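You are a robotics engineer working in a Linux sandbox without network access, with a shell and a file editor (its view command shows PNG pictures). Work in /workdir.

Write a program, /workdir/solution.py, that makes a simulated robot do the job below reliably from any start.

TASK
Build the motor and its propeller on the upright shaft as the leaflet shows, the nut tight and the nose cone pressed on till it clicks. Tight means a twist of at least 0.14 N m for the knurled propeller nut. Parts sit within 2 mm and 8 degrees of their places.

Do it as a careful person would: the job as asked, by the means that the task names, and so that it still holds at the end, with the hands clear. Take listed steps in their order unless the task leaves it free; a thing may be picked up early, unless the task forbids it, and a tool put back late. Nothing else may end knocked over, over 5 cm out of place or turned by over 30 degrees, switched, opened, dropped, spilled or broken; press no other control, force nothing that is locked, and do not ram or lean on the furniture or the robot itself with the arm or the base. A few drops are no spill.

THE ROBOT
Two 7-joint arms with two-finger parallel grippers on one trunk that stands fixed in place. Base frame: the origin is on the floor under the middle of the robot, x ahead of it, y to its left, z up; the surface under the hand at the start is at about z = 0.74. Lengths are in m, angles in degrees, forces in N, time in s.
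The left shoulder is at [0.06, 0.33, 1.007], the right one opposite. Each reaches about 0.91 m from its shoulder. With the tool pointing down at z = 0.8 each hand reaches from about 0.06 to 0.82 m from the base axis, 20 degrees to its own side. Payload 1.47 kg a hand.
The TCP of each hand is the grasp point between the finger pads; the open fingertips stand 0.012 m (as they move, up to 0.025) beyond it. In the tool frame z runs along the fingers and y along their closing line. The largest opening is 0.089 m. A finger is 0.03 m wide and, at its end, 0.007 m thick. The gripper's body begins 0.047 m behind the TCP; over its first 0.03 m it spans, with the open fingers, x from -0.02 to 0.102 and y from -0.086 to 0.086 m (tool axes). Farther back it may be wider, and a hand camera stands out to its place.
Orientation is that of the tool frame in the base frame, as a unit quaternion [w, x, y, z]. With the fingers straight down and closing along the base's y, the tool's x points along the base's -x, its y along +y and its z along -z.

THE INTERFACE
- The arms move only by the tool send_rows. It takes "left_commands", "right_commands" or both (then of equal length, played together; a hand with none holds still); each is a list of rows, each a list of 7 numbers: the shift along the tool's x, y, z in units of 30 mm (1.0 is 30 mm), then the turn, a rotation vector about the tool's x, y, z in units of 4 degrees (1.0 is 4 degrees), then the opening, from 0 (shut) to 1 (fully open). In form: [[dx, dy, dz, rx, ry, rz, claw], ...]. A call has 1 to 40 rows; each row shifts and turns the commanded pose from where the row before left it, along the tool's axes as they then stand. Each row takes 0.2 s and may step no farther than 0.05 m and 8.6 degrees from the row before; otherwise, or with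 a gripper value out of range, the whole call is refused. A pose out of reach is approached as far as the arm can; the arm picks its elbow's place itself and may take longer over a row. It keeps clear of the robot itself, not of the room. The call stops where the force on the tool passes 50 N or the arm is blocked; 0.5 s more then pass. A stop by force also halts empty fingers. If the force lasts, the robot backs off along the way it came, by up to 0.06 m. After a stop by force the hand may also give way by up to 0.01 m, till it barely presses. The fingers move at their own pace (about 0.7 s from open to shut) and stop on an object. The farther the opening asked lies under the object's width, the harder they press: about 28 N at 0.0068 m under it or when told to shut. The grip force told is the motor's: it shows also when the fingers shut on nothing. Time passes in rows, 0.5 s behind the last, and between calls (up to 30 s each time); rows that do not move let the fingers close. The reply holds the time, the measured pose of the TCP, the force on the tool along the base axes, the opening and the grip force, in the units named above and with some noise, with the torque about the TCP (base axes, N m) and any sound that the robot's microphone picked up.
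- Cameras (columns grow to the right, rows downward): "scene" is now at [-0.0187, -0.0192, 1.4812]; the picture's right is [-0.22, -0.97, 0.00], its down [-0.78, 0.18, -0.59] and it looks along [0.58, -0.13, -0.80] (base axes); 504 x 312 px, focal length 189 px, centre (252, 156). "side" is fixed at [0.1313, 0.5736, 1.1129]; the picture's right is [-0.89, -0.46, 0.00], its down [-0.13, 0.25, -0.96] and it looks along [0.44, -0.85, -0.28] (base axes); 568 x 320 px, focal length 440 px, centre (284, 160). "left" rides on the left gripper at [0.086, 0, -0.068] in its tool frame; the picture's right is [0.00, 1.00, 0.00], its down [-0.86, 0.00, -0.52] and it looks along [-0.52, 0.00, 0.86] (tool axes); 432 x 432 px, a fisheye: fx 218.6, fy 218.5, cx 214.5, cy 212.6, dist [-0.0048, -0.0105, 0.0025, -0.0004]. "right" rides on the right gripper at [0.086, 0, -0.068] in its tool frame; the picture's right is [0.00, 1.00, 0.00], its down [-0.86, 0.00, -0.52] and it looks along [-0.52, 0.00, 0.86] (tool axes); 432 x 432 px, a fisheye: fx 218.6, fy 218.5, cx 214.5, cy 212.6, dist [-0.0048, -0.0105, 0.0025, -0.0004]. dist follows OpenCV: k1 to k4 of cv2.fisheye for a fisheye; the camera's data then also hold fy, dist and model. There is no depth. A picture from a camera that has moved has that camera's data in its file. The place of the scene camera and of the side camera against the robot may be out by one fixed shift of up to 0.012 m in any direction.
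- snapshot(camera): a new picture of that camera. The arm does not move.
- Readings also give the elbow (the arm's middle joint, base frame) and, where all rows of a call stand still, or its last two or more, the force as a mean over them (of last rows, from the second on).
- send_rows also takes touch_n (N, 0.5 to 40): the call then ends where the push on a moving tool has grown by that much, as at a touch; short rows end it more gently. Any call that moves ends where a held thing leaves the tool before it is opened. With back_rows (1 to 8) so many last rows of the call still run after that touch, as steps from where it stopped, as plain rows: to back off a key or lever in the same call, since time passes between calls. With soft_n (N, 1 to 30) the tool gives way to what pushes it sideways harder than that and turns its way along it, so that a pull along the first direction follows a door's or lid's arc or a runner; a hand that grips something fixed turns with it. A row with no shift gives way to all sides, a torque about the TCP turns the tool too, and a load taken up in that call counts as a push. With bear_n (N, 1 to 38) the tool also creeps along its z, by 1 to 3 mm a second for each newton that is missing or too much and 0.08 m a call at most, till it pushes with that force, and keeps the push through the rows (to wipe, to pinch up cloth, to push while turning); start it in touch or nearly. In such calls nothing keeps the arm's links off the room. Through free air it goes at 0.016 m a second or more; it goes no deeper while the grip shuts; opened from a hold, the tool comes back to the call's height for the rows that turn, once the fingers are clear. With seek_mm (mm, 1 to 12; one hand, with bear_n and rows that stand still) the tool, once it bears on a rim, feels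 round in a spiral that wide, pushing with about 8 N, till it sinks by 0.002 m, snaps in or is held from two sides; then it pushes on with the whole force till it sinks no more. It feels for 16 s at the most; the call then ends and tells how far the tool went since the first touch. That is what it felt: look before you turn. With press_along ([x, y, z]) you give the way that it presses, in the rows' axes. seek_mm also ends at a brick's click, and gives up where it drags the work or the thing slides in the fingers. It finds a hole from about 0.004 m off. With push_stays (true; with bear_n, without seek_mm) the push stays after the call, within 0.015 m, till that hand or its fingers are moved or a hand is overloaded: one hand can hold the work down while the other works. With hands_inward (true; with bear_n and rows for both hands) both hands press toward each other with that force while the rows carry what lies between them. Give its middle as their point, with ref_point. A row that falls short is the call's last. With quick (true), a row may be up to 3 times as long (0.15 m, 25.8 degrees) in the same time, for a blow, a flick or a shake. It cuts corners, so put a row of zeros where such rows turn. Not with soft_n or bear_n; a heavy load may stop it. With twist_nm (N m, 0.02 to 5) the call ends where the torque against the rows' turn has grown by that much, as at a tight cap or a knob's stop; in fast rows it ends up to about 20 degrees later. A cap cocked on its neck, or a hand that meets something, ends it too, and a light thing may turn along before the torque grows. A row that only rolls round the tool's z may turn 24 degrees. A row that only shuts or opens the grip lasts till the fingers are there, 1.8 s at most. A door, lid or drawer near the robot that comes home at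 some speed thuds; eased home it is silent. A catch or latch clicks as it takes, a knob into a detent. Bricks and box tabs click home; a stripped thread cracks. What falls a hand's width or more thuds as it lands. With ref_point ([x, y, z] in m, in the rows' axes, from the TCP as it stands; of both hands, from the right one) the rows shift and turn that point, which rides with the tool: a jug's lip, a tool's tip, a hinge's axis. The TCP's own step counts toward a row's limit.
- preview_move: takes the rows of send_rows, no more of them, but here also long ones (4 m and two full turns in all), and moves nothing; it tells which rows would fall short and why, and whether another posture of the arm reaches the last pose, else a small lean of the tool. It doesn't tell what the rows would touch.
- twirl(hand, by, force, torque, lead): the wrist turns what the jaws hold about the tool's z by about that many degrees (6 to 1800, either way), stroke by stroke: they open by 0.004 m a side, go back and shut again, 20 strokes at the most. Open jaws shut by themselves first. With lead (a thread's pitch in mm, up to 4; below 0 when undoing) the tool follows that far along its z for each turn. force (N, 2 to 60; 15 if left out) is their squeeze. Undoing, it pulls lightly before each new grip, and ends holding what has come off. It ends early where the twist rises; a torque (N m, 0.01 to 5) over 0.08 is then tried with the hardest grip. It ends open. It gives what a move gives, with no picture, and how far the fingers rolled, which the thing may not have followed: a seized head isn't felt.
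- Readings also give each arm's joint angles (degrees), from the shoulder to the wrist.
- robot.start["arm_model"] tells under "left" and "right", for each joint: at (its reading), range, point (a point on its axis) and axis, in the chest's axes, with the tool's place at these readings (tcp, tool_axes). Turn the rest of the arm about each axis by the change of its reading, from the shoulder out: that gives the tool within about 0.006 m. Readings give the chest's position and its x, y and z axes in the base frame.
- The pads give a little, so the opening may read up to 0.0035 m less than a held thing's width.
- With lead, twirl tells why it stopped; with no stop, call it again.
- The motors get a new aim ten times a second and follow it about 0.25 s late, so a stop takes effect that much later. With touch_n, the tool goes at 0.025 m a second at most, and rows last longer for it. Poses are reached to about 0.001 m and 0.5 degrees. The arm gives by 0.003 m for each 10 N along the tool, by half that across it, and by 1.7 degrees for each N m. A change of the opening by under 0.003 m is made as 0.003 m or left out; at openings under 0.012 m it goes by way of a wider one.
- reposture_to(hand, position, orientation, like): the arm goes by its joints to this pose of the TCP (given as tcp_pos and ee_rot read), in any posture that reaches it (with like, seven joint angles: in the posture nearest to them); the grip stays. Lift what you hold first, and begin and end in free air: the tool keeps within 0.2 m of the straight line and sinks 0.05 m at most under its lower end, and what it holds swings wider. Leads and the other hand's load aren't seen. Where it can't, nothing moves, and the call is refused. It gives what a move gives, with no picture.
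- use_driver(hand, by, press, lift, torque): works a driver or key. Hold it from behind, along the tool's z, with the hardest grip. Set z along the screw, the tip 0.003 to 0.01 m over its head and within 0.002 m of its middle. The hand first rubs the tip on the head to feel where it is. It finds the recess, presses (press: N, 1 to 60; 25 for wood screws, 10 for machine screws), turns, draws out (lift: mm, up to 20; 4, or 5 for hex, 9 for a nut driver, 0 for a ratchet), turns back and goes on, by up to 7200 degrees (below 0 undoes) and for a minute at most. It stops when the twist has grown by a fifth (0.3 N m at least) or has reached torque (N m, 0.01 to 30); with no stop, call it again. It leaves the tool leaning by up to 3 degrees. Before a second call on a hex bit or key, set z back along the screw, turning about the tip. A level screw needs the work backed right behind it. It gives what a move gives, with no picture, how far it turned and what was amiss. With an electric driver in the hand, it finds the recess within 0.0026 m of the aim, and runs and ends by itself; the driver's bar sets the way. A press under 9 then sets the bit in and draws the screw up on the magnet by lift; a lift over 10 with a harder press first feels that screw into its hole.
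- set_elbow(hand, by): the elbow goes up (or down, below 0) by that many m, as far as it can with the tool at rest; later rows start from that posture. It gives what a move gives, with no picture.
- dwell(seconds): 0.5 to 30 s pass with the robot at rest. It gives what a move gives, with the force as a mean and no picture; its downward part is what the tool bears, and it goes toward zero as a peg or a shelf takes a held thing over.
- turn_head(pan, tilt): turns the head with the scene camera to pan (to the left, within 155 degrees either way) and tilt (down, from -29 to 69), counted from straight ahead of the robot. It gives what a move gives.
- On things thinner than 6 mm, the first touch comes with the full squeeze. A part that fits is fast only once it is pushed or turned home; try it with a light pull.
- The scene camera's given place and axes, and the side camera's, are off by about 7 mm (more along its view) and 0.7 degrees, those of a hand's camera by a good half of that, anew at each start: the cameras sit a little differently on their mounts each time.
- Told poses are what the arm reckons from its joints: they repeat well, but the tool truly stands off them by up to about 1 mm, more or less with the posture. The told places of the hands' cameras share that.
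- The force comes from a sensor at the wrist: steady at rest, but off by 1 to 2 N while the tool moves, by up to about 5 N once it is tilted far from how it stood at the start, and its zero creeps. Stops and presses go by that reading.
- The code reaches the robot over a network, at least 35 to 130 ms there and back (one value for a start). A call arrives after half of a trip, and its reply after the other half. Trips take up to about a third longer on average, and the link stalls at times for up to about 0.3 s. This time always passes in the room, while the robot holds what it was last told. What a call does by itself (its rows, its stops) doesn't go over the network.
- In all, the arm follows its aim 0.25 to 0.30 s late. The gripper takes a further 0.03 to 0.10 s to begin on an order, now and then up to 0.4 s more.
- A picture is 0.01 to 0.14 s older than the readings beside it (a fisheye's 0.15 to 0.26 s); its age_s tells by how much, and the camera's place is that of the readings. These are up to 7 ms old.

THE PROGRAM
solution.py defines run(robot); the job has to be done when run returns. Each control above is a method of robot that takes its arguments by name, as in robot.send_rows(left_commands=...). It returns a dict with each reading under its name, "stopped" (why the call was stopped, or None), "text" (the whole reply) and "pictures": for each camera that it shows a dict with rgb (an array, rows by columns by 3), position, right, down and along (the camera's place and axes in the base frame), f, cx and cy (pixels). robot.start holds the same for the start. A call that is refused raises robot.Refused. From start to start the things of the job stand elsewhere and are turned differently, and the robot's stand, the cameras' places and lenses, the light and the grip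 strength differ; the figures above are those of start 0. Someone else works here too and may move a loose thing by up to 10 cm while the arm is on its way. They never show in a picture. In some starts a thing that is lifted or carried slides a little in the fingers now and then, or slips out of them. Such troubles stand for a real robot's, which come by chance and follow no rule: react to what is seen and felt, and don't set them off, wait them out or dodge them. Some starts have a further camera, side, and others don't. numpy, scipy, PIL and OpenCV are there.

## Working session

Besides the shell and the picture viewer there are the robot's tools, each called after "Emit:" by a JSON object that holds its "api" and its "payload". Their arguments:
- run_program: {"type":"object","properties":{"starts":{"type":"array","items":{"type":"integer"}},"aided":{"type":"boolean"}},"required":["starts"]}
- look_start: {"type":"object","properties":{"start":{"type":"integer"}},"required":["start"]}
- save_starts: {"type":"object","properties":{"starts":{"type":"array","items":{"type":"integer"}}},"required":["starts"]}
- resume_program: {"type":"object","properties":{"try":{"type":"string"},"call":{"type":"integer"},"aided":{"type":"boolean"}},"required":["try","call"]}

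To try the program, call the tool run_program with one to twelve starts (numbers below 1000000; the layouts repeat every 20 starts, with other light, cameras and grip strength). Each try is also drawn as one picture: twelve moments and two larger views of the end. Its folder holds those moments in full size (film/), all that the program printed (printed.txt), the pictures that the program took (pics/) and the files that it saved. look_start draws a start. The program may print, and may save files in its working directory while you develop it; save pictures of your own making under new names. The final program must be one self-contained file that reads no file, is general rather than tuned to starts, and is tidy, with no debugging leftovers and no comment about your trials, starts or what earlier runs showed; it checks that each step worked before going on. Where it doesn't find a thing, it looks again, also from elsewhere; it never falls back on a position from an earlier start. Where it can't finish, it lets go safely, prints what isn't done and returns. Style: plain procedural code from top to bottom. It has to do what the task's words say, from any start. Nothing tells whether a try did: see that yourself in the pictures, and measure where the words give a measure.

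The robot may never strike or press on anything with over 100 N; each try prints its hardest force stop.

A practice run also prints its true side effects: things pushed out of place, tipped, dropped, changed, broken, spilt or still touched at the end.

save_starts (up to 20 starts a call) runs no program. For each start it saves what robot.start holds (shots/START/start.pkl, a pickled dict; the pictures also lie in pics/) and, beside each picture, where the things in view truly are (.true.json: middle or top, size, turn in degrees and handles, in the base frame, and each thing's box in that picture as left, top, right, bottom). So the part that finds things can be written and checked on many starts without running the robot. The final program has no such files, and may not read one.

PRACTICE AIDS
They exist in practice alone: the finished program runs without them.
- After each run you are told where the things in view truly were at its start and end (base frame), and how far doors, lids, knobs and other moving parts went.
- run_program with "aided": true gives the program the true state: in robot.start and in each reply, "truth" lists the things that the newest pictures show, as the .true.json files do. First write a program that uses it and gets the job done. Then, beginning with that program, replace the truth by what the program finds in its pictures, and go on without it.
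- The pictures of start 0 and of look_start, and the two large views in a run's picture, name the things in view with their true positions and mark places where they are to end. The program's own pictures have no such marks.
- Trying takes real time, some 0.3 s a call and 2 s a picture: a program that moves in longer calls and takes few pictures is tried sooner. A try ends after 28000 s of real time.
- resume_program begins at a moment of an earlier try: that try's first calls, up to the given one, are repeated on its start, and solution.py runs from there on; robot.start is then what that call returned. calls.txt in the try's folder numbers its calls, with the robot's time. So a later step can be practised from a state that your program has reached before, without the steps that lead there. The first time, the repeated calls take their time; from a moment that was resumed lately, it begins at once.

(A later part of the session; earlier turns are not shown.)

```bash
cd /workdir; cat > tl.py <<'E'
import json,glob,pickle,numpy as np
others=set()
for s in range(20):
    d=pickle.load(open(f'shots/{s}/start.pkl','rb'))
    th={}
    for f in glob.glob(f'shots/{s}/pics/*.true.json'):
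        for t in json.load(open(f))['things']:
            th[(t['name'],tuple(t.get('centre',t.get('top',[]))))]=t
    T={t['name']:t for t in th.values()}
    b=np.array(T['motor kit board']['centre'])
    o=f'{s:2d} B{b[:2]} y{T["motor kit board"]["yaw"]}'
    for n in ('cross mount','copper stator','motor bell','green nose cone','motor leaflet'):
        t=T.get(n)
        if t: 
            c=np.array(t['centre']); o+=f' | {n.split()[-1]} {1000*(c[0]-b[0]):4.0f},{1000*(c[1]-b[1]):4.0f},{c[2]*1000:.0f} t{t["tilt"]}'
        else: o+=' | -'
    others|=set(T)
    print(o)
print(others)
E
python3 tl.py
```

```text
 0 B[ 0.48 -0.15] y-90.0 | mount    0, 165,763 t0 | stator  113, 310,759 t0 | bell -100, 187,764 t0 | cone  168,-200,751 t105 | leaflet  296, -17,873 t0
 1 B[ 0.53 -0.15] y-90.0 | mount  -78, 216,763 t0 | stator   69, 336,758 t25 | bell -144,  89,762 t18 | cone  107,   2,766 t0 | -
 2 B[ 0.43 -0.15] y-90.0 | mount -147, 170,761 t13 | stator  141, 286,757 t24 | bell  -55, 305,764 t0 | cone   44,-233,766 t0 | leaflet  267, -35,873 t0
 3 B[ 0.53 -0.15] y-90.0 | mount  -62, 123,763 t0 | stator -108, 315,759 t0 | bell -103, 229,764 t0 | cone  114, -30,766 t0 | -
 4 B[ 0.63 -0.25] y-90.0 | mount  -69, 282,763 t0 | stator   70, 327,759 t0 | bell -106, 155,764 t0 | cone -170,-205,751 t107 | -
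 5 B[ 0.53 -0.15] y-90.0 | mount  124, 322,763 t0 | stator  -50, 141,759 t0 | bell -131, 204,764 t0 | cone -168, -27,751 t107 | -
 6 B[ 0.53 -0.15] y-90.0 | mount  125, 312,763 t0 | stator   13, 317,759 t0 | bell -133, 135,764 t0 | cone -150, -43,761 t24 | -
 7 B[ 0.58 -0.25] y-90.0 | mount   10, 253,763 t0 | stator -140, 113,758 t26 | bell -114, 231,764 t0 | cone  151,-234,761 t25 | -
 8 B[ 0.53 -0.2 ] y-90.0 | mount   29, 113,763 t0 | stator  -35, 287,759 t0 | bell -125, 124,764 t0 | cone  121, -52,766 t0 | leaflet  305,   5,873 t0
 9 B[ 0.48 -0.25] y-90.0 | mount   11, 125,763 t0 | stator -101, 122,759 t0 | bell  -97, 273,764 t0 | cone  178,-304,751 t107 | leaflet  273,  15,873 t0
10 B[ 0.58 -0.2 ] y-90.0 | mount  -53, 253,763 t0 | stator -121,  41,759 t0 | bell -111, 154,764 t0 | cone  130,-226,766 t0 | -
11 B[ 0.53 -0.15] y-90.0 | mount -115, 311,763 t0 | stator -134, 100,759 t0 | bell -146, 210,761 t17 | cone  109,  36,766 t0 | -
12 B[ 0.43 -0.2 ] y-90.0 | mount -106, 303,763 t0 | stator  -63, 138,759 t0 | bell   21, 200,764 t0 | cone  -31,-237,766 t0 | leaflet  277,  26,873 t0
13 B[ 0.53 -0.25] y-90.0 | mount -116, 135,763 t0 | stator  -75, 306,759 t0 | bell   30, 243,764 t0 | cone  179,-260,751 t107 | -
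14 B[ 0.58 -0.2 ] y-90.0 | mount -132, 125,763 t0 | stator  -34, 155,759 t0 | bell  -65, 327,764 t0 | cone -101, -10,766 t0 | -
15 B[ 0.53 -0.15] y-90.0 | mount    0, 165,763 t0 | stator -113, 246,759 t0 | bell -124, 175,764 t0 | cone  -12,  97,766 t0 | -
16 B[ 0.58 -0.25] y-90.0 | mount -126,  56,763 t0 | stator  -15, 282,759 t0 | bell -107, 241,764 t0 | cone -123,-190,766 t0 | -
17 B[ 0.53 -0.15] y-90.0 | mount  -87, 320,763 t0 | stator   85, 336,758 t26 | bell  125,  18,764 t0 | cone -172, -90,751 t107 | -
18 B[ 0.48 -0.25] y-90.0 | mount  -47, 215,763 t0 | stator   59, 322,759 t0 | bell -118, 121,764 t0 | cone  132, -27,766 t0 | -
19 B[ 0.53 -0.15] y-90.0 | mount  -69, 302,763 t0 | stator   38, 274,759 t0 | bell  -29, 122,764 t0 | cone  112,  48,766 t0 | -
{'black propeller', 'green nose cone', 'brass spacer', 'white washer', 'blue cloth', 'ball bearing', 'motor kit board', 'knurled propeller nut', 'yellow cloth', 'pad carton', 'cross mount', 'motor bell', 'spinner backplate', 'motor stand', 'motor leaflet', 'blue drive hub', 'green wash tray', 'copper stator'}
```

View /workdir/v/all_side.png

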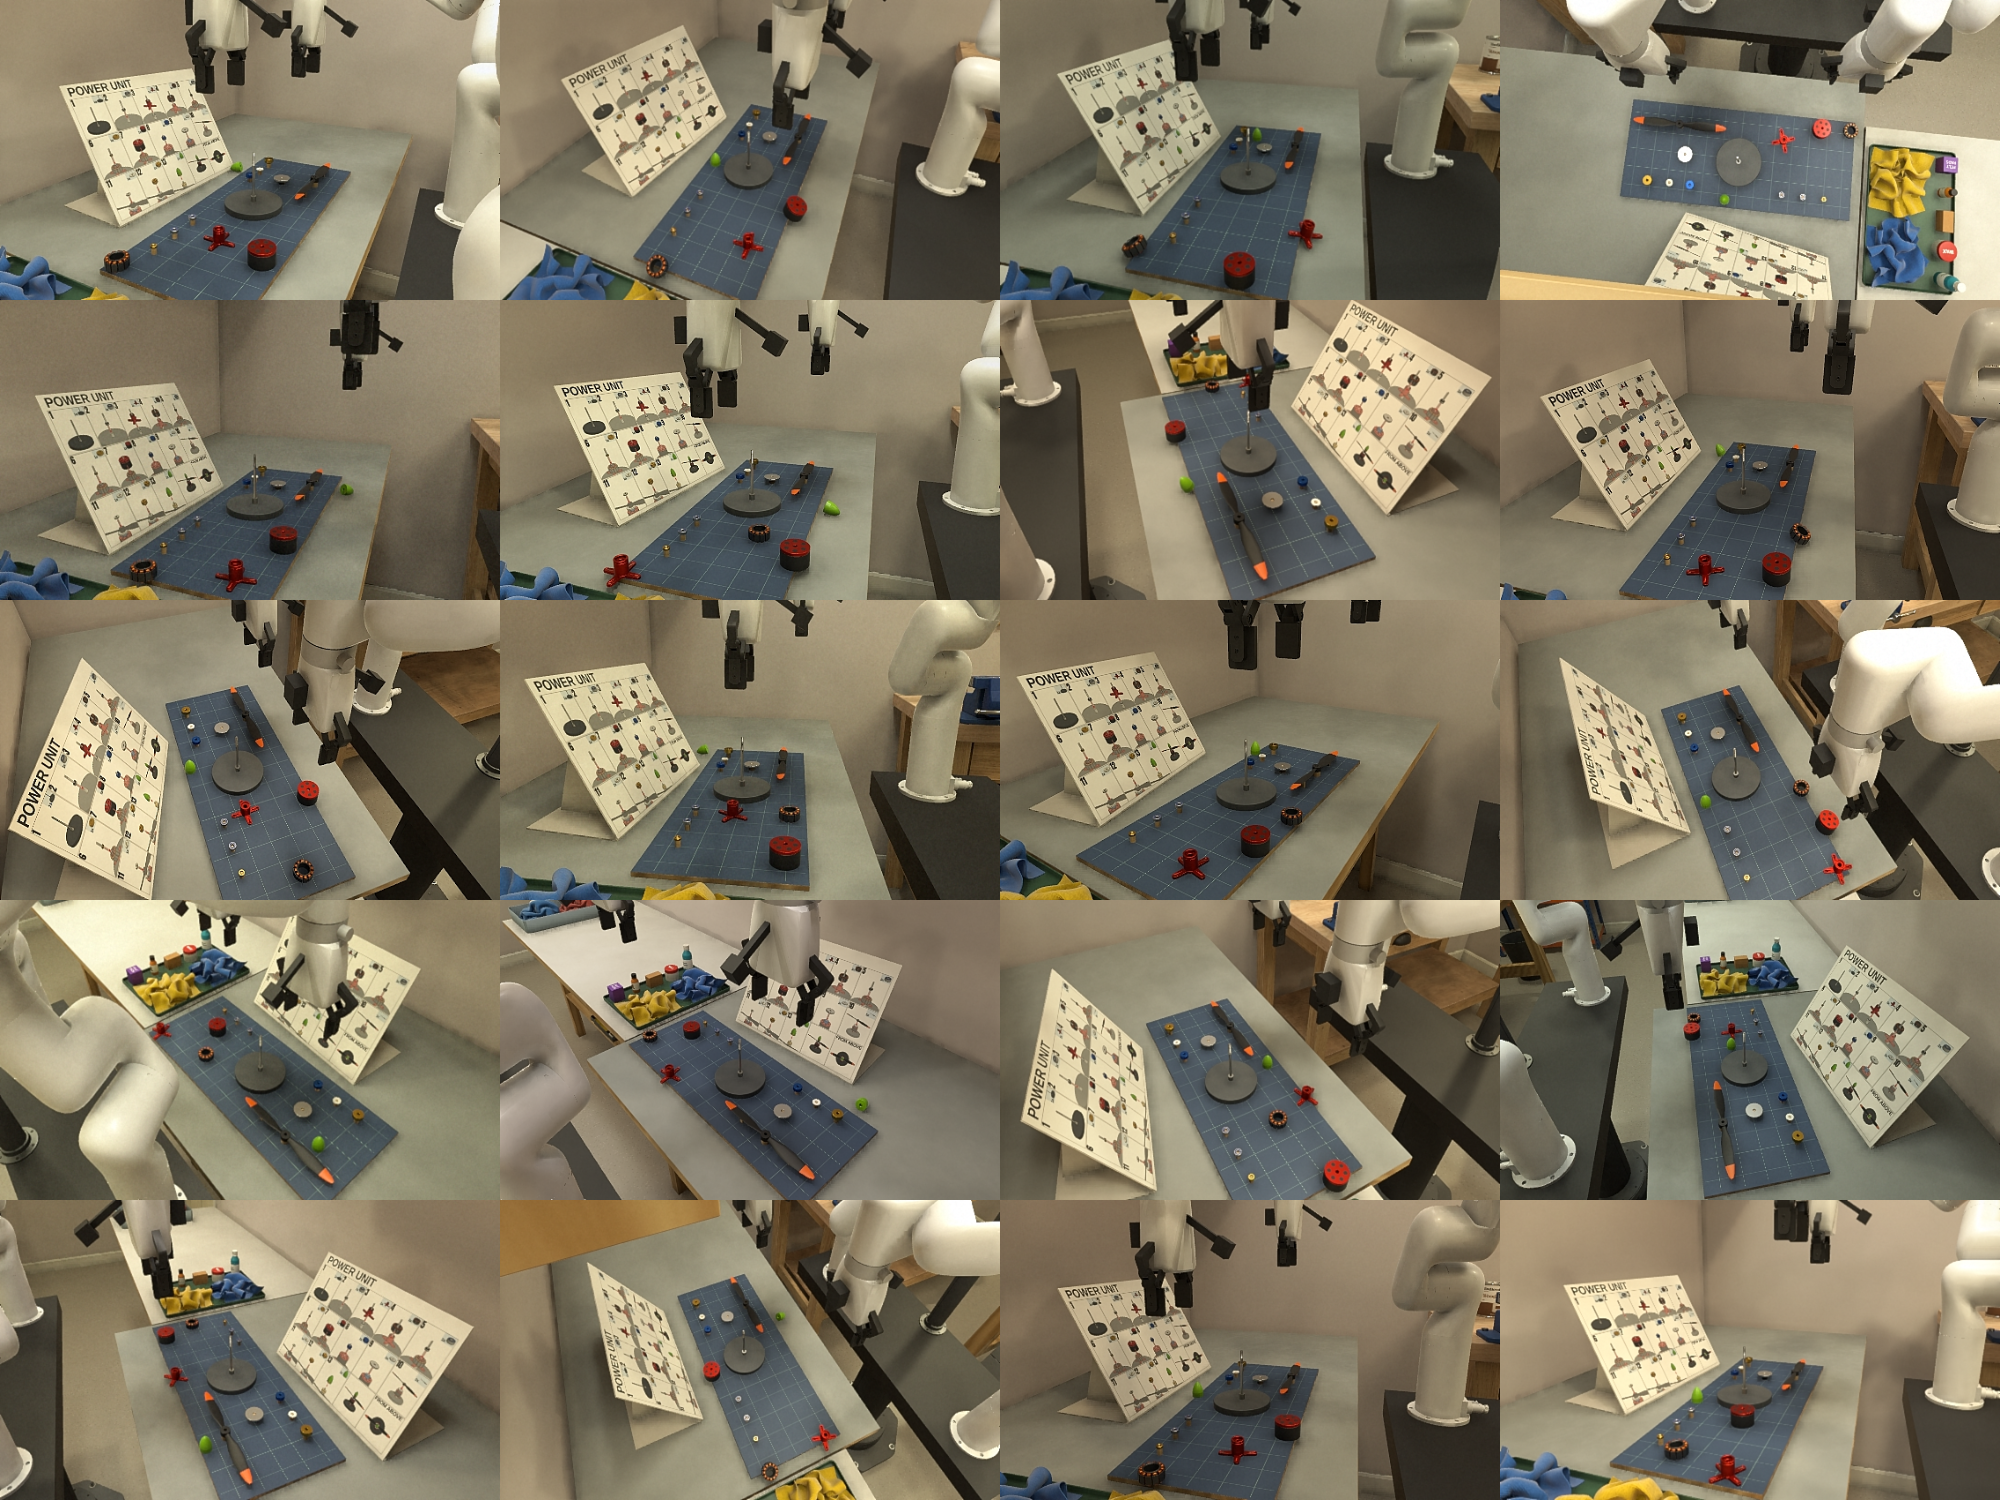

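```bash
cd /workdir; cat > lib0.py <<'E'
import numpy as np, cv2, pickle
from scipy.spatial.transform import Rotation as Rot
DOWN=np.diag([-1.,1,-1])
S={}
def Rz(a): return Rot.from_euler('z',a,degrees=True).as_matrix()
def Ry(a): return Rot.from_euler('y',a,degrees=True).as_matrix()
def Rx(a): return Rot.from_euler('x',a,degrees=True).as_matrix()
def pose(h,r=None):
    r=r or S['r']
    return np.array(r[h+'_tcp_pos']),Rot.from_quat(r[h+'_ee_rot'],scalar_first=True).as_matrix()
def init(robot):
    S['robot']=robot;S['r']=robot.start;S['claw']={'left':1,'right':1};S['n']=0
def rows_to(h,p,R,claw,step=0.03,astep=6,start=None):
    p0,R0=start or pose(h)
    p=np.array(p,float)
    rv=Rot.from_matrix(R0.T@R).as_rotvec(degrees=True)
    n=int(max(1,np.ceil(np.linalg.norm(p-p0)/step),np.ceil(np.linalg.norm(rv)/astep)))
    rows=[]
    for i in range(n):
        Ri=R0@Rot.from_rotvec(rv*i/n,degrees=True).as_matrix()
        rows.append([*map(float,Ri.T@(p-p0)/n/0.03),*map(float,rv/n/4),float(claw)])
    return rows
def send(h,rows,**kw):
    r=S['robot'].send_rows(**{h+'_commands':rows},**kw);S['r']=r
    if r['stopped']: print('STOP',r['stopped'])
    return r
def move(h,p,R=None,claw=None,step=0.03,astep=6,**kw):
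    if R is None:R=pose(h)[1]
    if claw is not None:S['claw'][h]=claw
    rows=rows_to(h,p,R,S['claw'][h],step,astep)
    for i in range(0,len(rows),40):
        r=send(h,rows[i:i+40],**kw)
        if r['stopped']:break
    q,Q=pose(h)
    print('move',h,np.round(p,4),'err mm',np.round((q-p)*1000,1),'deg',np.round(Rot.from_matrix(R.T@Q).as_rotvec(degrees=True),2),'F',r[h+'_force'],'w',r[h+'_width'],'t',r['t'])
    return r
def snap(c,name):
    r=S['robot'].snapshot(camera=c)
    pickle.dump(dict(r),open(name+'.pkl','wb'))
    cv2.imwrite(name+'.png',r['pictures'][c]['rgb'][...,::-1])
    return r
CAM=np.array([0.086,0,-0.068])
E
cat > e1.py <<'E'
def run(robot):
    init(robot)
    print(robot.start.keys())
    # leaflet frame
    Q=Rz(-5)
    o=np.array([0.776,-0.167,0.74])+Q@np.array([-0.0965,0,0])
    up=Q@np.array([np.sin(np.radians(27)),0,np.cos(np.radians(27))]); lf=Q@np.array([0,1.,0]); nrm=np.cross(up,lf)
    print(nrm)
    r=move('left',[0.40,0.30,1.05],DOWN)
    print(r['text'], r.keys(), r['pictures'].keys())
    R=Q@Ry(-35)@DOWN
    for i,u in enumerate((0.22,0.135,0.06)):
        for j,l in enumerate((0.16,0.08,0,-0.08,-0.16)[::(-1 if i==1 else 1)]):
            c=o+u*up+l*lf+0.14*nrm
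            move('right',c-R@CAM,R)
            r=snap('right',f'leaf{i}{j if i!=1 else 4-j}')
    print(r['text'])
E
cat lib0.py e1.py > solution.py
```

```text
(no output)
```

Emit:
{"api": "run_program", "payload": {"starts": [0], "aided": true}}

```text
start 0: the program ran to its end; ended at 32 s after 31 calls; force stops 0; side effects: none; picture: runs/002_start0/film.png
truly, at the start (base frame, m): ball bearing middle [0.565, -0.02, 0.764], turned -90.0 degrees; cross mount middle [0.48, 0.015, 0.763], turned -90.0 degrees; copper stator middle [0.593, 0.16, 0.759], turned 153.0 degrees; ball bearing middle [0.565, 0.04, 0.764], turned -90.0 degrees; brass spacer middle [0.565, 0.1, 0.763], turned -90.0 degrees; motor bell middle [0.38, 0.037, 0.764], turned 89.0 degrees; blue drive hub middle [0.565, -0.28, 0.766], turned -90.0 degrees; spinner backplate middle [0.485, -0.305, 0.763], turned -90.0 degrees; black propeller middle [0.405, -0.33, 0.767], turned -90.0 degrees; white washer middle [0.565, -0.34, 0.762], turned -90.0 degrees; knurled propeller nut middle [0.565, -0.4, 0.768], turned -90.0 degrees; green nose cone middle [0.648, -0.35, 0.751], turned -51.0 degrees; motor stand middle [0.49, -0.15, 0.81], turned -90.0 degrees; motor kit board middle [0.48, -0.15, 0.752], turned -90.0 degrees; yellow cloth middle [0.492, 0.31, 0.758], its own corners [[0.415, 0.42, 0.745], [0.406, 0.241, 0.745], [0.57, 0.227, 0.76], [0.565, 0.396, 0.745]], 38% lying open; motor leaflet middle [0.776, -0.167, 0.873], turned -95.0 degrees
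truly, at the end (base frame, m): ball bearing middle [0.565, -0.02, 0.764], turned -90.0 degrees; cross mount middle [0.48, 0.015, 0.763], turned -90.0 degrees; copper stator middle [0.593, 0.16, 0.759], turned 153.0 degrees; ball bearing middle [0.565, 0.04, 0.764], turned -90.0 degrees; brass spacer middle [0.565, 0.1, 0.763], turned -90.0 degrees; motor bell middle [0.38, 0.037, 0.764], turned 89.0 degrees; blue drive hub middle [0.565, -0.28, 0.766], turned -90.0 degrees; spinner backplate middle [0.485, -0.305, 0.763], turned -90.0 degrees; black propeller middle [0.405, -0.33, 0.767], turned -90.0 degrees; white washer middle [0.565, -0.34, 0.762], turned -90.0 degrees; knurled propeller nut middle [0.565, -0.4, 0.768], turned -90.0 degrees; green nose cone middle [0.648, -0.35, 0.751], turned -51.0 degrees; motor leaflet middle [0.776, -0.167, 0.873], turned -95.0 degrees; motor stand middle [0.49, -0.15, 0.81], turned -90.0 degrees; motor kit board middle [0.48, -0.15, 0.752], turned -90.0 degrees; yellow cloth middle [0.492, 0.31, 0.758], its own corners [[0.415, 0.42, 0.745], [0.406, 0.241, 0.745], [0.57, 0.227, 0.76], [0.565, 0.396, 0.745]], 38% lying open
]
right_elbow: [0.089, -0.5349, 1.221]
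left joints allow a turn about the tool's z of: [10.0, -360.0]
chest position: [-0.0, 0.0001, 1.0072]
chest axes: [[1.0, 0.0, 0.0], [0.0, 1.0, 0.0], [0.0, 0.0, 1.0]]
head pan, tilt: [-12.9, 53.6] dict_keys(['stopped', 'text', 't', 'left_tcp_pos', 'left_ee_rot', 'left_force', 'left_wrist_torque', 'left_width', 'left_finger_force', 'left_joint angles', 'left_elbow', 'right_tcp_pos', 'right_ee_rot', 'right_force', 'right_wrist_torque', 'right_width', 'right_finger_force', 'right_joint angles', 'right_elbow', "left joints allow a turn about the tool's z of", 'chest position', 'chest axes', 'head pan, tilt', 'truth', 'pictures']) dict_keys([])
move right [ 0.7781 -0.0066  0.9932] err mm [ 0.2 -1.4 -0.8] deg [ 0.07 -0.21 -0.09] F [-0.4, -0.1, -0.5] w 0.0888 t 8.3
move right [ 0.7711 -0.0863  0.9932] err mm [-0.6  0.7  0.5] deg [0.12 0.16 0.01] F [-0.4, 0.0, -0.3] w 0.0888 t 10.4
move right [ 0.7641 -0.166   0.9932] err mm [0.8 1.5 1. ] deg [-0.15  0.07  0.33] F [-0.3, 0.0, 0.0] w 0.0888 t 12.5
move right [ 0.7572 -0.2457  0.9932] err mm [ 0.  -1.  -0.4] deg [-0.29 -0.05 -0.1 ] F [-0.4, 0.0, -0.2] w 0.0888 t 14.0
move right [ 0.7502 -0.3254  0.9932] err mm [-0.6 -1.1 -0.2] deg [0.18 0.05 0.23] F [-0.4, -0.6, -0.3] w 0.0888 t 15.5
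move right [ 0.7117 -0.322   0.9175] err mm [0.8 1.3 0.7] deg [ 0.17 -0.43 -0.12] F [-0.2, -0.3, -0.7] w 0.0888 t 16.8
move right [ 0.7187 -0.2423  0.9175] err mm [-0.1 -1.7 -0.9] deg [ 0.08  0.16 -0.1 ] F [-0.5, -0.1, -0.5] w 0.0888 t 19.0
move right [ 0.7257 -0.1626  0.9175] err mm [-0.5  0.4  0.1] deg [-0.17  0.31 -0.15] F [-0.4, 0.1, -0.5] w 0.0888 t 20.4
move right [ 0.7327 -0.0829  0.9175] err mm [0.1 0.1 0.7] deg [0.   0.05 0.05] F [-0.7, 0.2, -0.4] w 0.0888 t 21.9
move right [ 0.7396 -0.0032  0.9175] err mm [-0.4 -0.4 -0.3] deg [0.   0.05 0.05] F [-0.6, -0.2, -0.5] w 0.0888 t 23.4
move right [ 7.057e-01 -2.000e-04  8.506e-01] err mm [ 0.7 -0.2  0.1] deg [-0.18 -0.05 -0.14] F [-0.5, 0.2, -0.4] w 0.0888 t 25.8
move right [ 0.6987 -0.0799  0.8506] err mm [-0.7  0.9 -0. ] deg [-0.11 -0.19  0.09] F [-0.6, 0.0, -0.1] w 0.0888 t 27.1
move right [ 0.6918 -0.1596  0.8506] err mm [ 0.7 -1.1  0.5] deg [ 0.14 -0.2   0.13] F [-0.2, -0.4, -0.3] w 0.0888 t 28.6
move right [ 0.6848 -0.2393  0.8506] err mm [-0.7  1.9  0.5] deg [-0.06  0.3  -0.18] F [-0.6, 0.2, -0.4] w 0.0888 t 30.7
move right [ 0.6778 -0.319   0.8506] err mm [ 0.3 -0.7 -0.5] deg [ 0.18 -0.21 -0.12] F [-0.4, -0.1, -0.2] w 0.0888 t 32.2
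taken
```

```bash
cd /workdir; ls . runs/002_start0 runs/002_start0/*/ | head -100; cat runs/002_start0/printed.txt | head -40; head runs/002_start0/calls.txt
```

```text
.:
e1.py
lib0.py
pics
runs
shots
solution.py
start0
tl.py
v

runs/002_start0:
calls.txt
film
film.png
leaf00.pkl
leaf00.png
leaf01.pkl
leaf01.png
leaf02.pkl
leaf02.png
leaf03.pkl
leaf03.png
leaf04.pkl
leaf04.png
leaf10.pkl
leaf10.png
leaf11.pkl
leaf11.png
leaf12.pkl
leaf12.png
leaf13.pkl
leaf13.png
leaf14.pkl
leaf14.png
leaf20.pkl
leaf20.png
leaf21.pkl
leaf21.png
leaf22.pkl
leaf22.png
leaf23.pkl
leaf23.png
leaf24.pkl
leaf24.png
pics
printed.txt
solution.py

runs/002_start0/film/:
00_0s.png
01_8s.png
02_8s.png
03_14s.png
04_14s.png
05_19s.png
06_19s.png
07_26s.png
08_26s.png
09_32s.png
10_32s.png
11_32s.png

runs/002_start0/pics/:
000_left.json
000_left.png
000_right.json
000_right.png
000_scene.json
000_scene.png
000_side.json
000_side.png
004_right.json
004_right.png
006_right.json
006_right.png
008_right.json
008_right.png
011_right.json
011_right.png
013_right.json
013_right.png
015_right.json
015_right.png
017_right.json
017_right.png
020_right.json
020_right.png
022_right.json
022_right.png
024_right.json
024_right.png
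027_right.json
027_right.png
029_right.json
029_right.png
031_right.json
031_right.png
033_right.json
033_right.png
dict_keys(['stopped', 'text', 't', 'left_tcp_pos', 'left_ee_rot', 'left_force', 'left_wrist_torque', 'left_width', 'left_finger_force', 'left_joint angles', 'left_elbow', 'right_tcp_pos', 'right_ee_rot', 'right_force', 'right_wrist_torque', 'right_width', 'right_finger_force', 'right_joint angles', 'right_elbow', 'chest position', 'chest axes', 'head pan, tilt', 'truth', 'pictures', 'arm_model'])
[-0.88761598  0.07765634  0.4539905 ]
move left [0.4  0.3  1.05] err mm [-0.7 -0.2 -0.5] deg [0.11 0.   0.  ] F [-0.2, -0.2, 0.0] w 0.0888 t 2.6
t: 2.6
left_tcp_pos: [0.3993, 0.2998, 1.0495]
left_ee_rot: [0.0, 0.0, 1.0, -0.001]
left_force: [-0.2, -0.2, 0.0]
left_wrist_torque: [0.04, -0.04, 0.0]
left_width: 0.0888
left_finger_force: 0.0
left_joint angles: [13.3, -27.2, -6.6, 129.0, -2.9, 78.1, -172.0]
left_elbow: [-0.024, 0.3561, 1.291]
right_tcp_pos: [0.4207, -0.2749, 1.0317]
right_ee_rot: [-0.001, -0.001, 1.0, 0.0]
right_force: [0.0, 0.3, 0.0]
right_wrist_torque: [-0.04, 0.0, 0.01]
right_width: 0.0888
right_finger_force: 0.0
right_joint angles: [86.1, -49.3, -54.2, 125.0, -37.9, 89.4, -135.6]
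right_elbow: [0.089, -0.5349, 1.221]
left joints allow a turn about the tool's z of: [10.0, -360.0]
chest position: [-0.0, 0.0001, 1.0072]
chest axes: [[1.0, 0.0, 0.0], [0.0, 1.0, 0.0], [0.0, 0.0, 1.0]]
head pan, tilt: [-12.9, 53.6] dict_keys(['stopped', 'text', 't', 'left_tcp_pos', 'left_ee_rot', 'left_force', 'left_wrist_torque', 'left_width', 'left_finger_force', 'left_joint angles', 'left_elbow', 'right_tcp_pos', 'right_ee_rot', 'right_force', 'right_wrist_torque', 'right_width', 'right_finger_force', 'right_joint angles', 'right_elbow', "left joints allow a turn about the tool's z of", 'chest position', 'chest axes', 'head pan, tilt', 'truth', 'pictures']) dict_keys([])
move right [ 0.7781 -0.0066  0.9932] err mm [ 0.2 -1.4 -0.8] deg [ 0.07 -0.21 -0.09] F [-0.4, -0.1, -0.5] w 0.0888 t 8.3
move right [ 0.7711 -0.0863  0.9932] err mm [-0.6  0.7  0.5] deg [0.12 0.16 0.01] F [-0.4, 0.0, -0.3] w 0.0888 t 10.4
move right [ 0.7641 -0.166   0.9932] err mm [0.8 1.5 1. ] deg [-0.15  0.07  0.33] F [-0.3, 0.0, 0.0] w 0.0888 t 12.5
move right [ 0.7572 -0.2457  0.9932] err mm [ 0.  -1.  -0.4] deg [-0.29 -0.05 -0.1 ] F [-0.4, 0.0, -0.2] w 0.0888 t 14.0
move right [ 0.7502 -0.3254  0.9932] err mm [-0.6 -1.1 -0.2] deg [0.18 0.05 0.23] F [-0.4, -0.6, -0.3] w 0.0888 t 15.5
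move right [ 0.7117 -0.322   0.9175] err mm [0.8 1.3 0.7] deg [ 0.17 -0.43 -0.12] F [-0.2, -0.3, -0.7] w 0.0888 t 16.8
move right [ 0.7187 -0.2423  0.9175] err mm [-0.1 -1.7 -0.9] deg [ 0.08  0.16 -0.1 ] F [-0.5, -0.1, -0.5] w 0.0888 t 19.0
move right [ 0.7257 -0.1626  0.9175] err mm [-0.5  0.4  0.1] deg [-0.17  0.31 -0.15] F [-0.4, 0.1, -0.5] w 0.0888 t 20.4
move right [ 0.7327 -0.0829  0.9175] err mm [0.1 0.1 0.7] deg [0.   0.05 0.05] F [-0.7, 0.2, -0.4] w 0.0888 t 21.9
move right [ 0.7396 -0.0032  0.9175] err mm [-0.4 -0.4 -0.3] deg [0.   0.05 0.05] F [-0.6, -0.2, -0.5] w 0.0888 t 23.4
move right [ 7.057e-01 -2.000e-04  8.506e-01] err mm [ 0.7 -0.2  0.1] deg [-0.18 -0.05 -0.14] F [-0.5, 0.2, -0.4] w 0.0888 t 25.8
move right [ 0.6987 -0.0799  0.8506] err mm [-0.7  0.9 -0. ] deg [-0.11 -0.19  0.09] F [-0.6, 0.0, -0.1] w 0.0888 t 27.1
move right [ 0.6918 -0.1596  0.8506] err mm [ 0.7 -1.1  0.5] deg [ 0.14 -0.2   0.13] F [-0.2, -0.4, -0.3] w 0.0888 t 28.6
move right [ 0.6848 -0.2393  0.8506] err mm [-0.7  1.9  0.5] deg [-0.06  0.3  -0.18] F [-0.6, 0.2, -0.4] w 0.0888 t 30.7
move right [ 0.6778 -0.319   0.8506] err mm [ 0.3 -0.7 -0.5] deg [ 0.18 -0.21 -0.12] F [-0.4, -0.1, -0.2] w 0.0888 t 32.2
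taken
1 2.6 s send_rows
2 8.3 s send_rows
3 8.4 s snapshot
4 10.4 s send_rows
5 10.5 s snapshot
6 12.5 s send_rows
7 12.6 s snapshot
8 14.0 s send_rows
9 14.1 s snapshot
10 15.5 s send_rows
```

View /workdir/runs/002_start0/film.png

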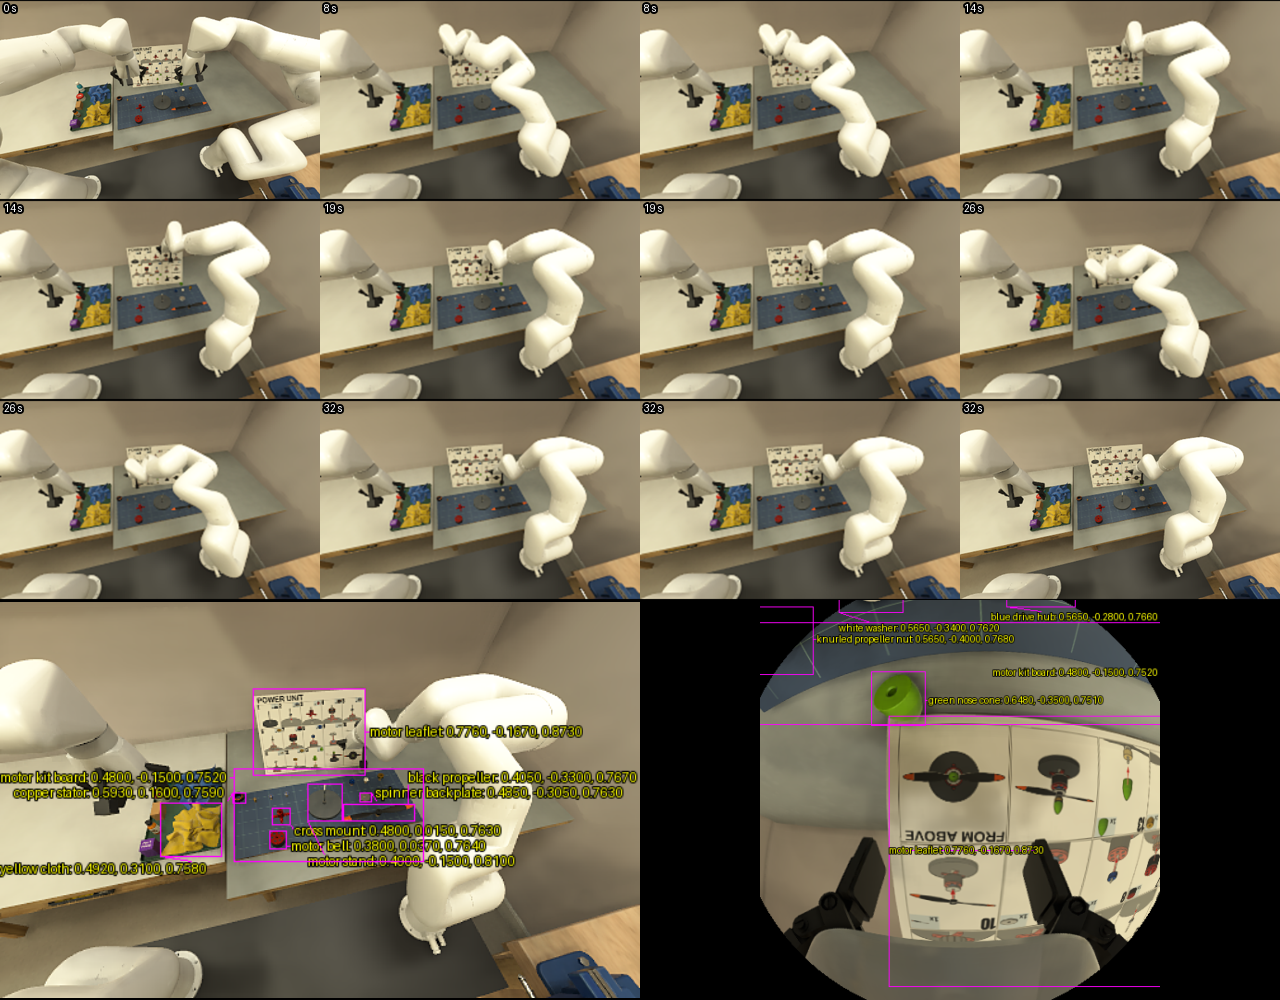

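```bash
cd /workdir; cat > vl.py <<'E'
import numpy as np, cv2, pickle
from lib0 import *
def project(c,P):
    d=np.asarray(P,float)-np.asarray(c['position'])
    x=d@np.asarray(c['right']);y=d@np.asarray(c['down']);z=d@np.asarray(c['along'])
    if c.get('model')=='fisheye':
        r=np.hypot(x,y)+1e-12;t=np.arctan2(r,z);k=c['dist'];t2=t*t
        td=t*(1+t2*(k[0]+t2*(k[1]+t2*(k[2]+t2*k[3]))))
        return np.stack([c['cx']+c['f']*td*x/r,c['cy']+c['fy']*td*y/r],-1)
    return np.stack([c['cx']+c['f']*x/z,c['cy']+c['f']*y/z],-1)
def sample(c,P,interp=cv2.INTER_CUBIC):
    uv=project(c,P).astype(np.float32)
    return cv2.remap(c['rgb'],uv[...,0],uv[...,1],interp)
def load(p): return pickle.load(open(p,'rb'))
def save(n,im): cv2.imwrite('/workdir/v/'+n+'.png',np.ascontiguousarray(im[...,::-1]) if im.ndim==3 else im)
def grid(ims,n):
    ims=list(ims)
    while len(ims)%n: ims.append(np.zeros_like(ims[0]))
    return np.vstack([np.hstack(ims[i:i+n]) for i in range(0,len(ims),n)])
E
python3 -c "
from vl import *
Q=Rz(-5)
o=np.array([0.776,-0.167,0.74])+Q@np.array([-0.0965,0,0])
up=Q@np.array([np.sin(np.radians(27)),0,np.cos(np.radians(27))]); lf=Q@np.array([0,1.,0])
ims=[]
for i,u in enumerate((0.22,0.135,0.05)):
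    for j,l in enumerate((0.16,0.08,0,-0.08,-0.16)):
        c=load(f'runs/002_start0/leaf{i}{j}.pkl')['pictures']['right']
        a,b=np.meshgrid(np.linspace(0.045,-0.045,380),np.linspace(0.05,-0.05,420))
        ims.append(sample(c,o+(u+b)[...,None]*up+(l+a)[...,None]*lf))
save('leaf',grid(ims,5))
"
```

```text
(no output)
```

View /workdir/v/leaf.png

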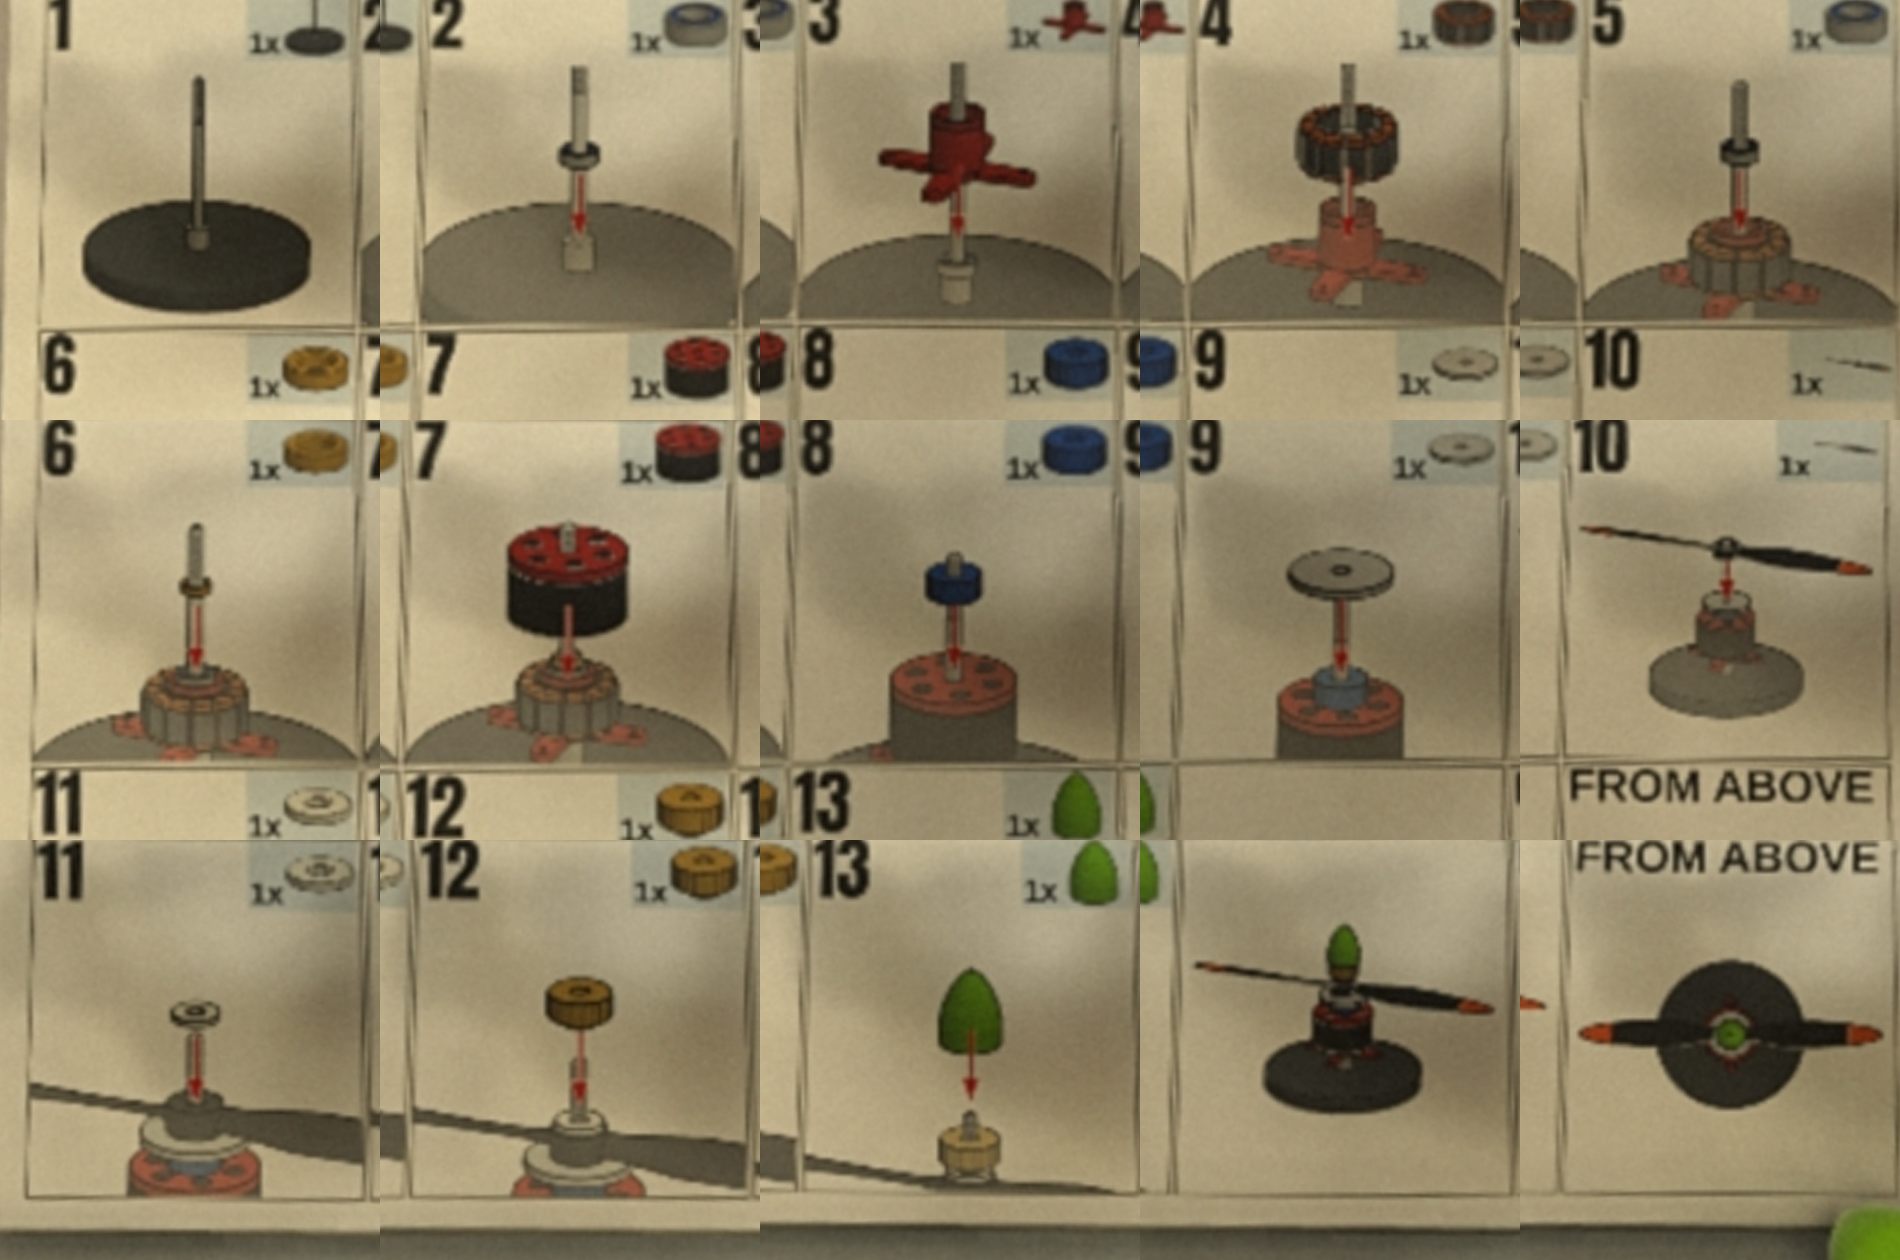

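```bash
cd /workdir; cat > e2.py <<'E'
def run(robot):
    init(robot)
    r=move('left',[0.40,0.30,1.05],DOWN)
    P={'nut':[0.565,-0.4,0.768],'washer':[0.565,-0.34,0.762],'hub':[0.565,-0.28,0.766],'plate':[0.485,-0.305,0.763],'prop':[0.405,-0.33,0.767],'b1':[0.565,-0.02,0.764],'spacer':[0.565,0.1,0.763],'stator':[0.593,0.16,0.759],'mount':[0.48,0.015,0.763],'bell':[0.38,0.037,0.764]}
    h='right'
    for n,p in P.items():
        p=np.array(p)
        move(h,[p[0]+0.06,p[1],0.92],DOWN)
        move(h,[p[0]+0.06,p[1],0.80],DOWN)
        snap(h,n+'_top')
        move(h,[p[0],p[1],0.80],DOWN)
        move(h,[p[0],p[1],0.786],DOWN)
        snap(h,n+'_grip')
        move(h,[p[0],p[1],0.92],DOWN)
    move(h,[0.49,-0.15,0.92],DOWN); snap(h,'shaft0')
    move(h,[0.49,-0.15,0.88],DOWN); snap(h,'shaft1')
    move(h,[0.49,-0.15,0.84],DOWN); snap(h,'shaft2')
    move(h,[0.52,-0.15,0.84],DOWN); snap(h,'shaft3')
    move(h,[0.49,-0.15,0.92],DOWN)
    move(h,[0.47,0.11,0.92],DOWN)
    for c in (1,0.75,0.55,0.45,0.3,0.18,0.0):
        move(h,[0.47,0.11,0.785],DOWN,claw=c)
        send(h,[[0]*6+[c]]*3)
        r=move(h,[0.47,0.11,0.755],DOWN,step=0.001,touch_n=2)
        print(c,r[h+'_width'],r[h+'_tcp_pos'],r[h+'_force'])
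        snap(h,f'open{c}');snap('side',f'sopen{c}')
    print(r['text'])
    move(h,[0.47,0.11,0.85],DOWN)
    move(h,[0.30,0.2,1.0],Rz(60)@DOWN,claw=0.18) if 0 else 0
E
cat lib0.py e2.py > solution.py
```

```text
(no output)
```

Emit:
{"api": "run_program", "payload": {"starts": [0], "aided": true}}

```text
start 0: the program ran to its end; ended at 118 s after 117 calls; force stops 0; side effects: none; picture: runs/003_start0/film.png
truly, at the start (base frame, m): ball bearing middle [0.565, -0.02, 0.764], turned -90.0 degrees; cross mount middle [0.48, 0.015, 0.763], turned -90.0 degrees; copper stator middle [0.593, 0.16, 0.759], turned 153.0 degrees; ball bearing middle [0.565, 0.04, 0.764], turned -90.0 degrees; brass spacer middle [0.565, 0.1, 0.763], turned -90.0 degrees; motor bell middle [0.38, 0.037, 0.764], turned 89.0 degrees; blue drive hub middle [0.565, -0.28, 0.766], turned -90.0 degrees; spinner backplate middle [0.485, -0.305, 0.763], turned -90.0 degrees; black propeller middle [0.405, -0.33, 0.767], turned -90.0 degrees; white washer middle [0.565, -0.34, 0.762], turned -90.0 degrees; knurled propeller nut middle [0.565, -0.4, 0.768], turned -90.0 degrees; green nose cone middle [0.648, -0.35, 0.751], turned -51.0 degrees; motor stand middle [0.49, -0.15, 0.81], turned -90.0 degrees; motor kit board middle [0.48, -0.15, 0.752], turned -90.0 degrees; yellow cloth middle [0.492, 0.31, 0.758], its own corners [[0.415, 0.42, 0.745], [0.406, 0.241, 0.745], [0.57, 0.227, 0.76], [0.565, 0.396, 0.745]], 38% lying open; motor leaflet middle [0.776, -0.167, 0.873], turned -95.0 degrees
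truly, at the end (base frame, m): ball bearing middle [0.565, -0.02, 0.764], turned -90.0 degrees; cross mount middle [0.48, 0.015, 0.763], turned -90.0 degrees; copper stator middle [0.593, 0.16, 0.759], turned 153.0 degrees; ball bearing middle [0.565, 0.04, 0.764], turned -90.0 degrees; brass spacer middle [0.565, 0.1, 0.763], turned -90.0 degrees; motor bell middle [0.38, 0.037, 0.764], turned 89.0 degrees; blue drive hub middle [0.565, -0.28, 0.766], turned -90.0 degrees; spinner backplate middle [0.485, -0.305, 0.763], turned -90.0 degrees; black propeller middle [0.405, -0.33, 0.767], turned -90.0 degrees; white washer middle [0.565, -0.34, 0.762], turned -90.0 degrees; knurled propeller nut middle [0.565, -0.4, 0.768], turned -90.0 degrees; green nose cone middle [0.648, -0.35, 0.751], turned -51.0 degrees; yellow cloth middle [0.492, 0.31, 0.758], its own corners [[0.415, 0.42, 0.745], [0.406, 0.241, 0.745], [0.57, 0.227, 0.76], [0.565, 0.396, 0.745]], 38% lying open; motor stand middle [0.49, -0.15, 0.81], turned -90.0 degrees; motor kit board middle [0.48, -0.15, 0.752], turned -90.0 degrees; green wash tray middle [0.588, 0.35, 0.748], turned -90.0 degrees
 0.  ] F [-0.1, 0.4, 0.5] w 0.04 t 105.2
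0.45 0.04 [0.4708, 0.1088, 0.7734] [-0.1, 0.4, 0.5]
move right [0.47  0.11  0.785] err mm [ 1.1 -1.6 -7.8] deg [-0.11  0.11 -0.11] F [-0.1, 0.4, 0.0] w 0.0269 t 106.2
STOP stopped in row 6 (right hand): the force on the tool changed by as much as was asked; the commanded pose now lies on the row's line, as far along as the tool got
move right [0.47  0.11  0.755] err mm [ 1.1 -1.5 19.2] deg [-0.11  0.11  0.  ] F [-0.2, 0.7, 0.6] w 0.0269 t 109.1
0.3 0.0269 [0.4711, 0.1085, 0.7742] [-0.2, 0.7, 0.6]
move right [0.47  0.11  0.785] err mm [ 0.9 -1.8 -8.1] deg [-0.23  0.    0.  ] F [-0.2, 0.5, 0.0] w 0.0161 t 110.7
STOP stopped in row 5 (right hand): the force on the tool changed by as much as was asked; the commanded pose now lies on the row's line, as far along as the tool got
move right [0.47  0.11  0.755] err mm [ 0.3 -1.3 19.4] deg [-0.11  0.11  0.  ] F [-0.4, 0.8, 0.5] w 0.0161 t 113.5
0.18 0.0161 [0.4703, 0.1087, 0.7744] [-0.4, 0.8, 0.5]
move right [0.47  0.11  0.785] err mm [ 0.5 -1.6 -8.4] deg [-0.11  0.    0.  ] F [-0.2, 0.4, 0.1] w 0.0 t 114.5
STOP stopped in row 6 (right hand): the force on the tool changed by as much as was asked; the commanded pose now lies on the row's line, as far along as the tool got
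move right [0.47  0.11  0.755] err mm [ 0.7 -1.4 18.3] deg [-0.11  0.11  0.  ] F [0.0, 0.5, 0.3] w 0.0 t 117.4
0.0 0.0 [0.4707, 0.1086, 0.7733] [0.0, 0.5, 0.3]
t: 117.4
left_tcp_pos: [0.3999, 0.2996, 1.0501]
left_ee_rot: [-0.001, 0.0, 1.0, 0.0]
left_force: [0.3, 0.1, -0.1]
left_wrist_torque: [-0.01, 0.04, -0.01]
left_width: 0.0888
left_finger_force: 0.1
left_joint angles: [13.3, -27.1, -6.5, 128.8, -3.0, 78.2, -171.9]
left_elbow: [-0.023, 0.3562, 1.292]
right_tcp_pos: [0.4707, 0.1086, 0.7733]
right_ee_rot: [-0.001, 0.0, 1.0, 0.001]
right_force: [0.0, 0.5, 0.3]
right_wrist_torque: [-0.04, -0.01, 0.02]
right_width: 0.0
right_finger_force: 22.8
right_joint angles: [175.3, -87.1, -90.9, 89.6, -87.0, 89.0, -95.2]
right_elbow: [0.3561, -0.302, 1.0207]
right joints allow a turn about the tool's z of: [270.0, -80.0]
chest position: [-0.0, 0.0001, 1.0072]
chest axes: [[1.0, 0.0, 0.0], [0.0, 1.0, 0.0], [0.0, 0.0, 1.0]]
head pan, tilt: [-12.9, 53.6]
stopped in row 6 (right hand): the force on the tool changed by as much as was asked; the commanded pose now lies on the row's line, as far along as the tool got
move right [0.47 0.11 0.85] err mm [  1.3  -1.3 -59.2] deg [ 0.   -0.57  0.46] F [-0.4, 0.7, 0.3] w 0.0 t 118.4
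```

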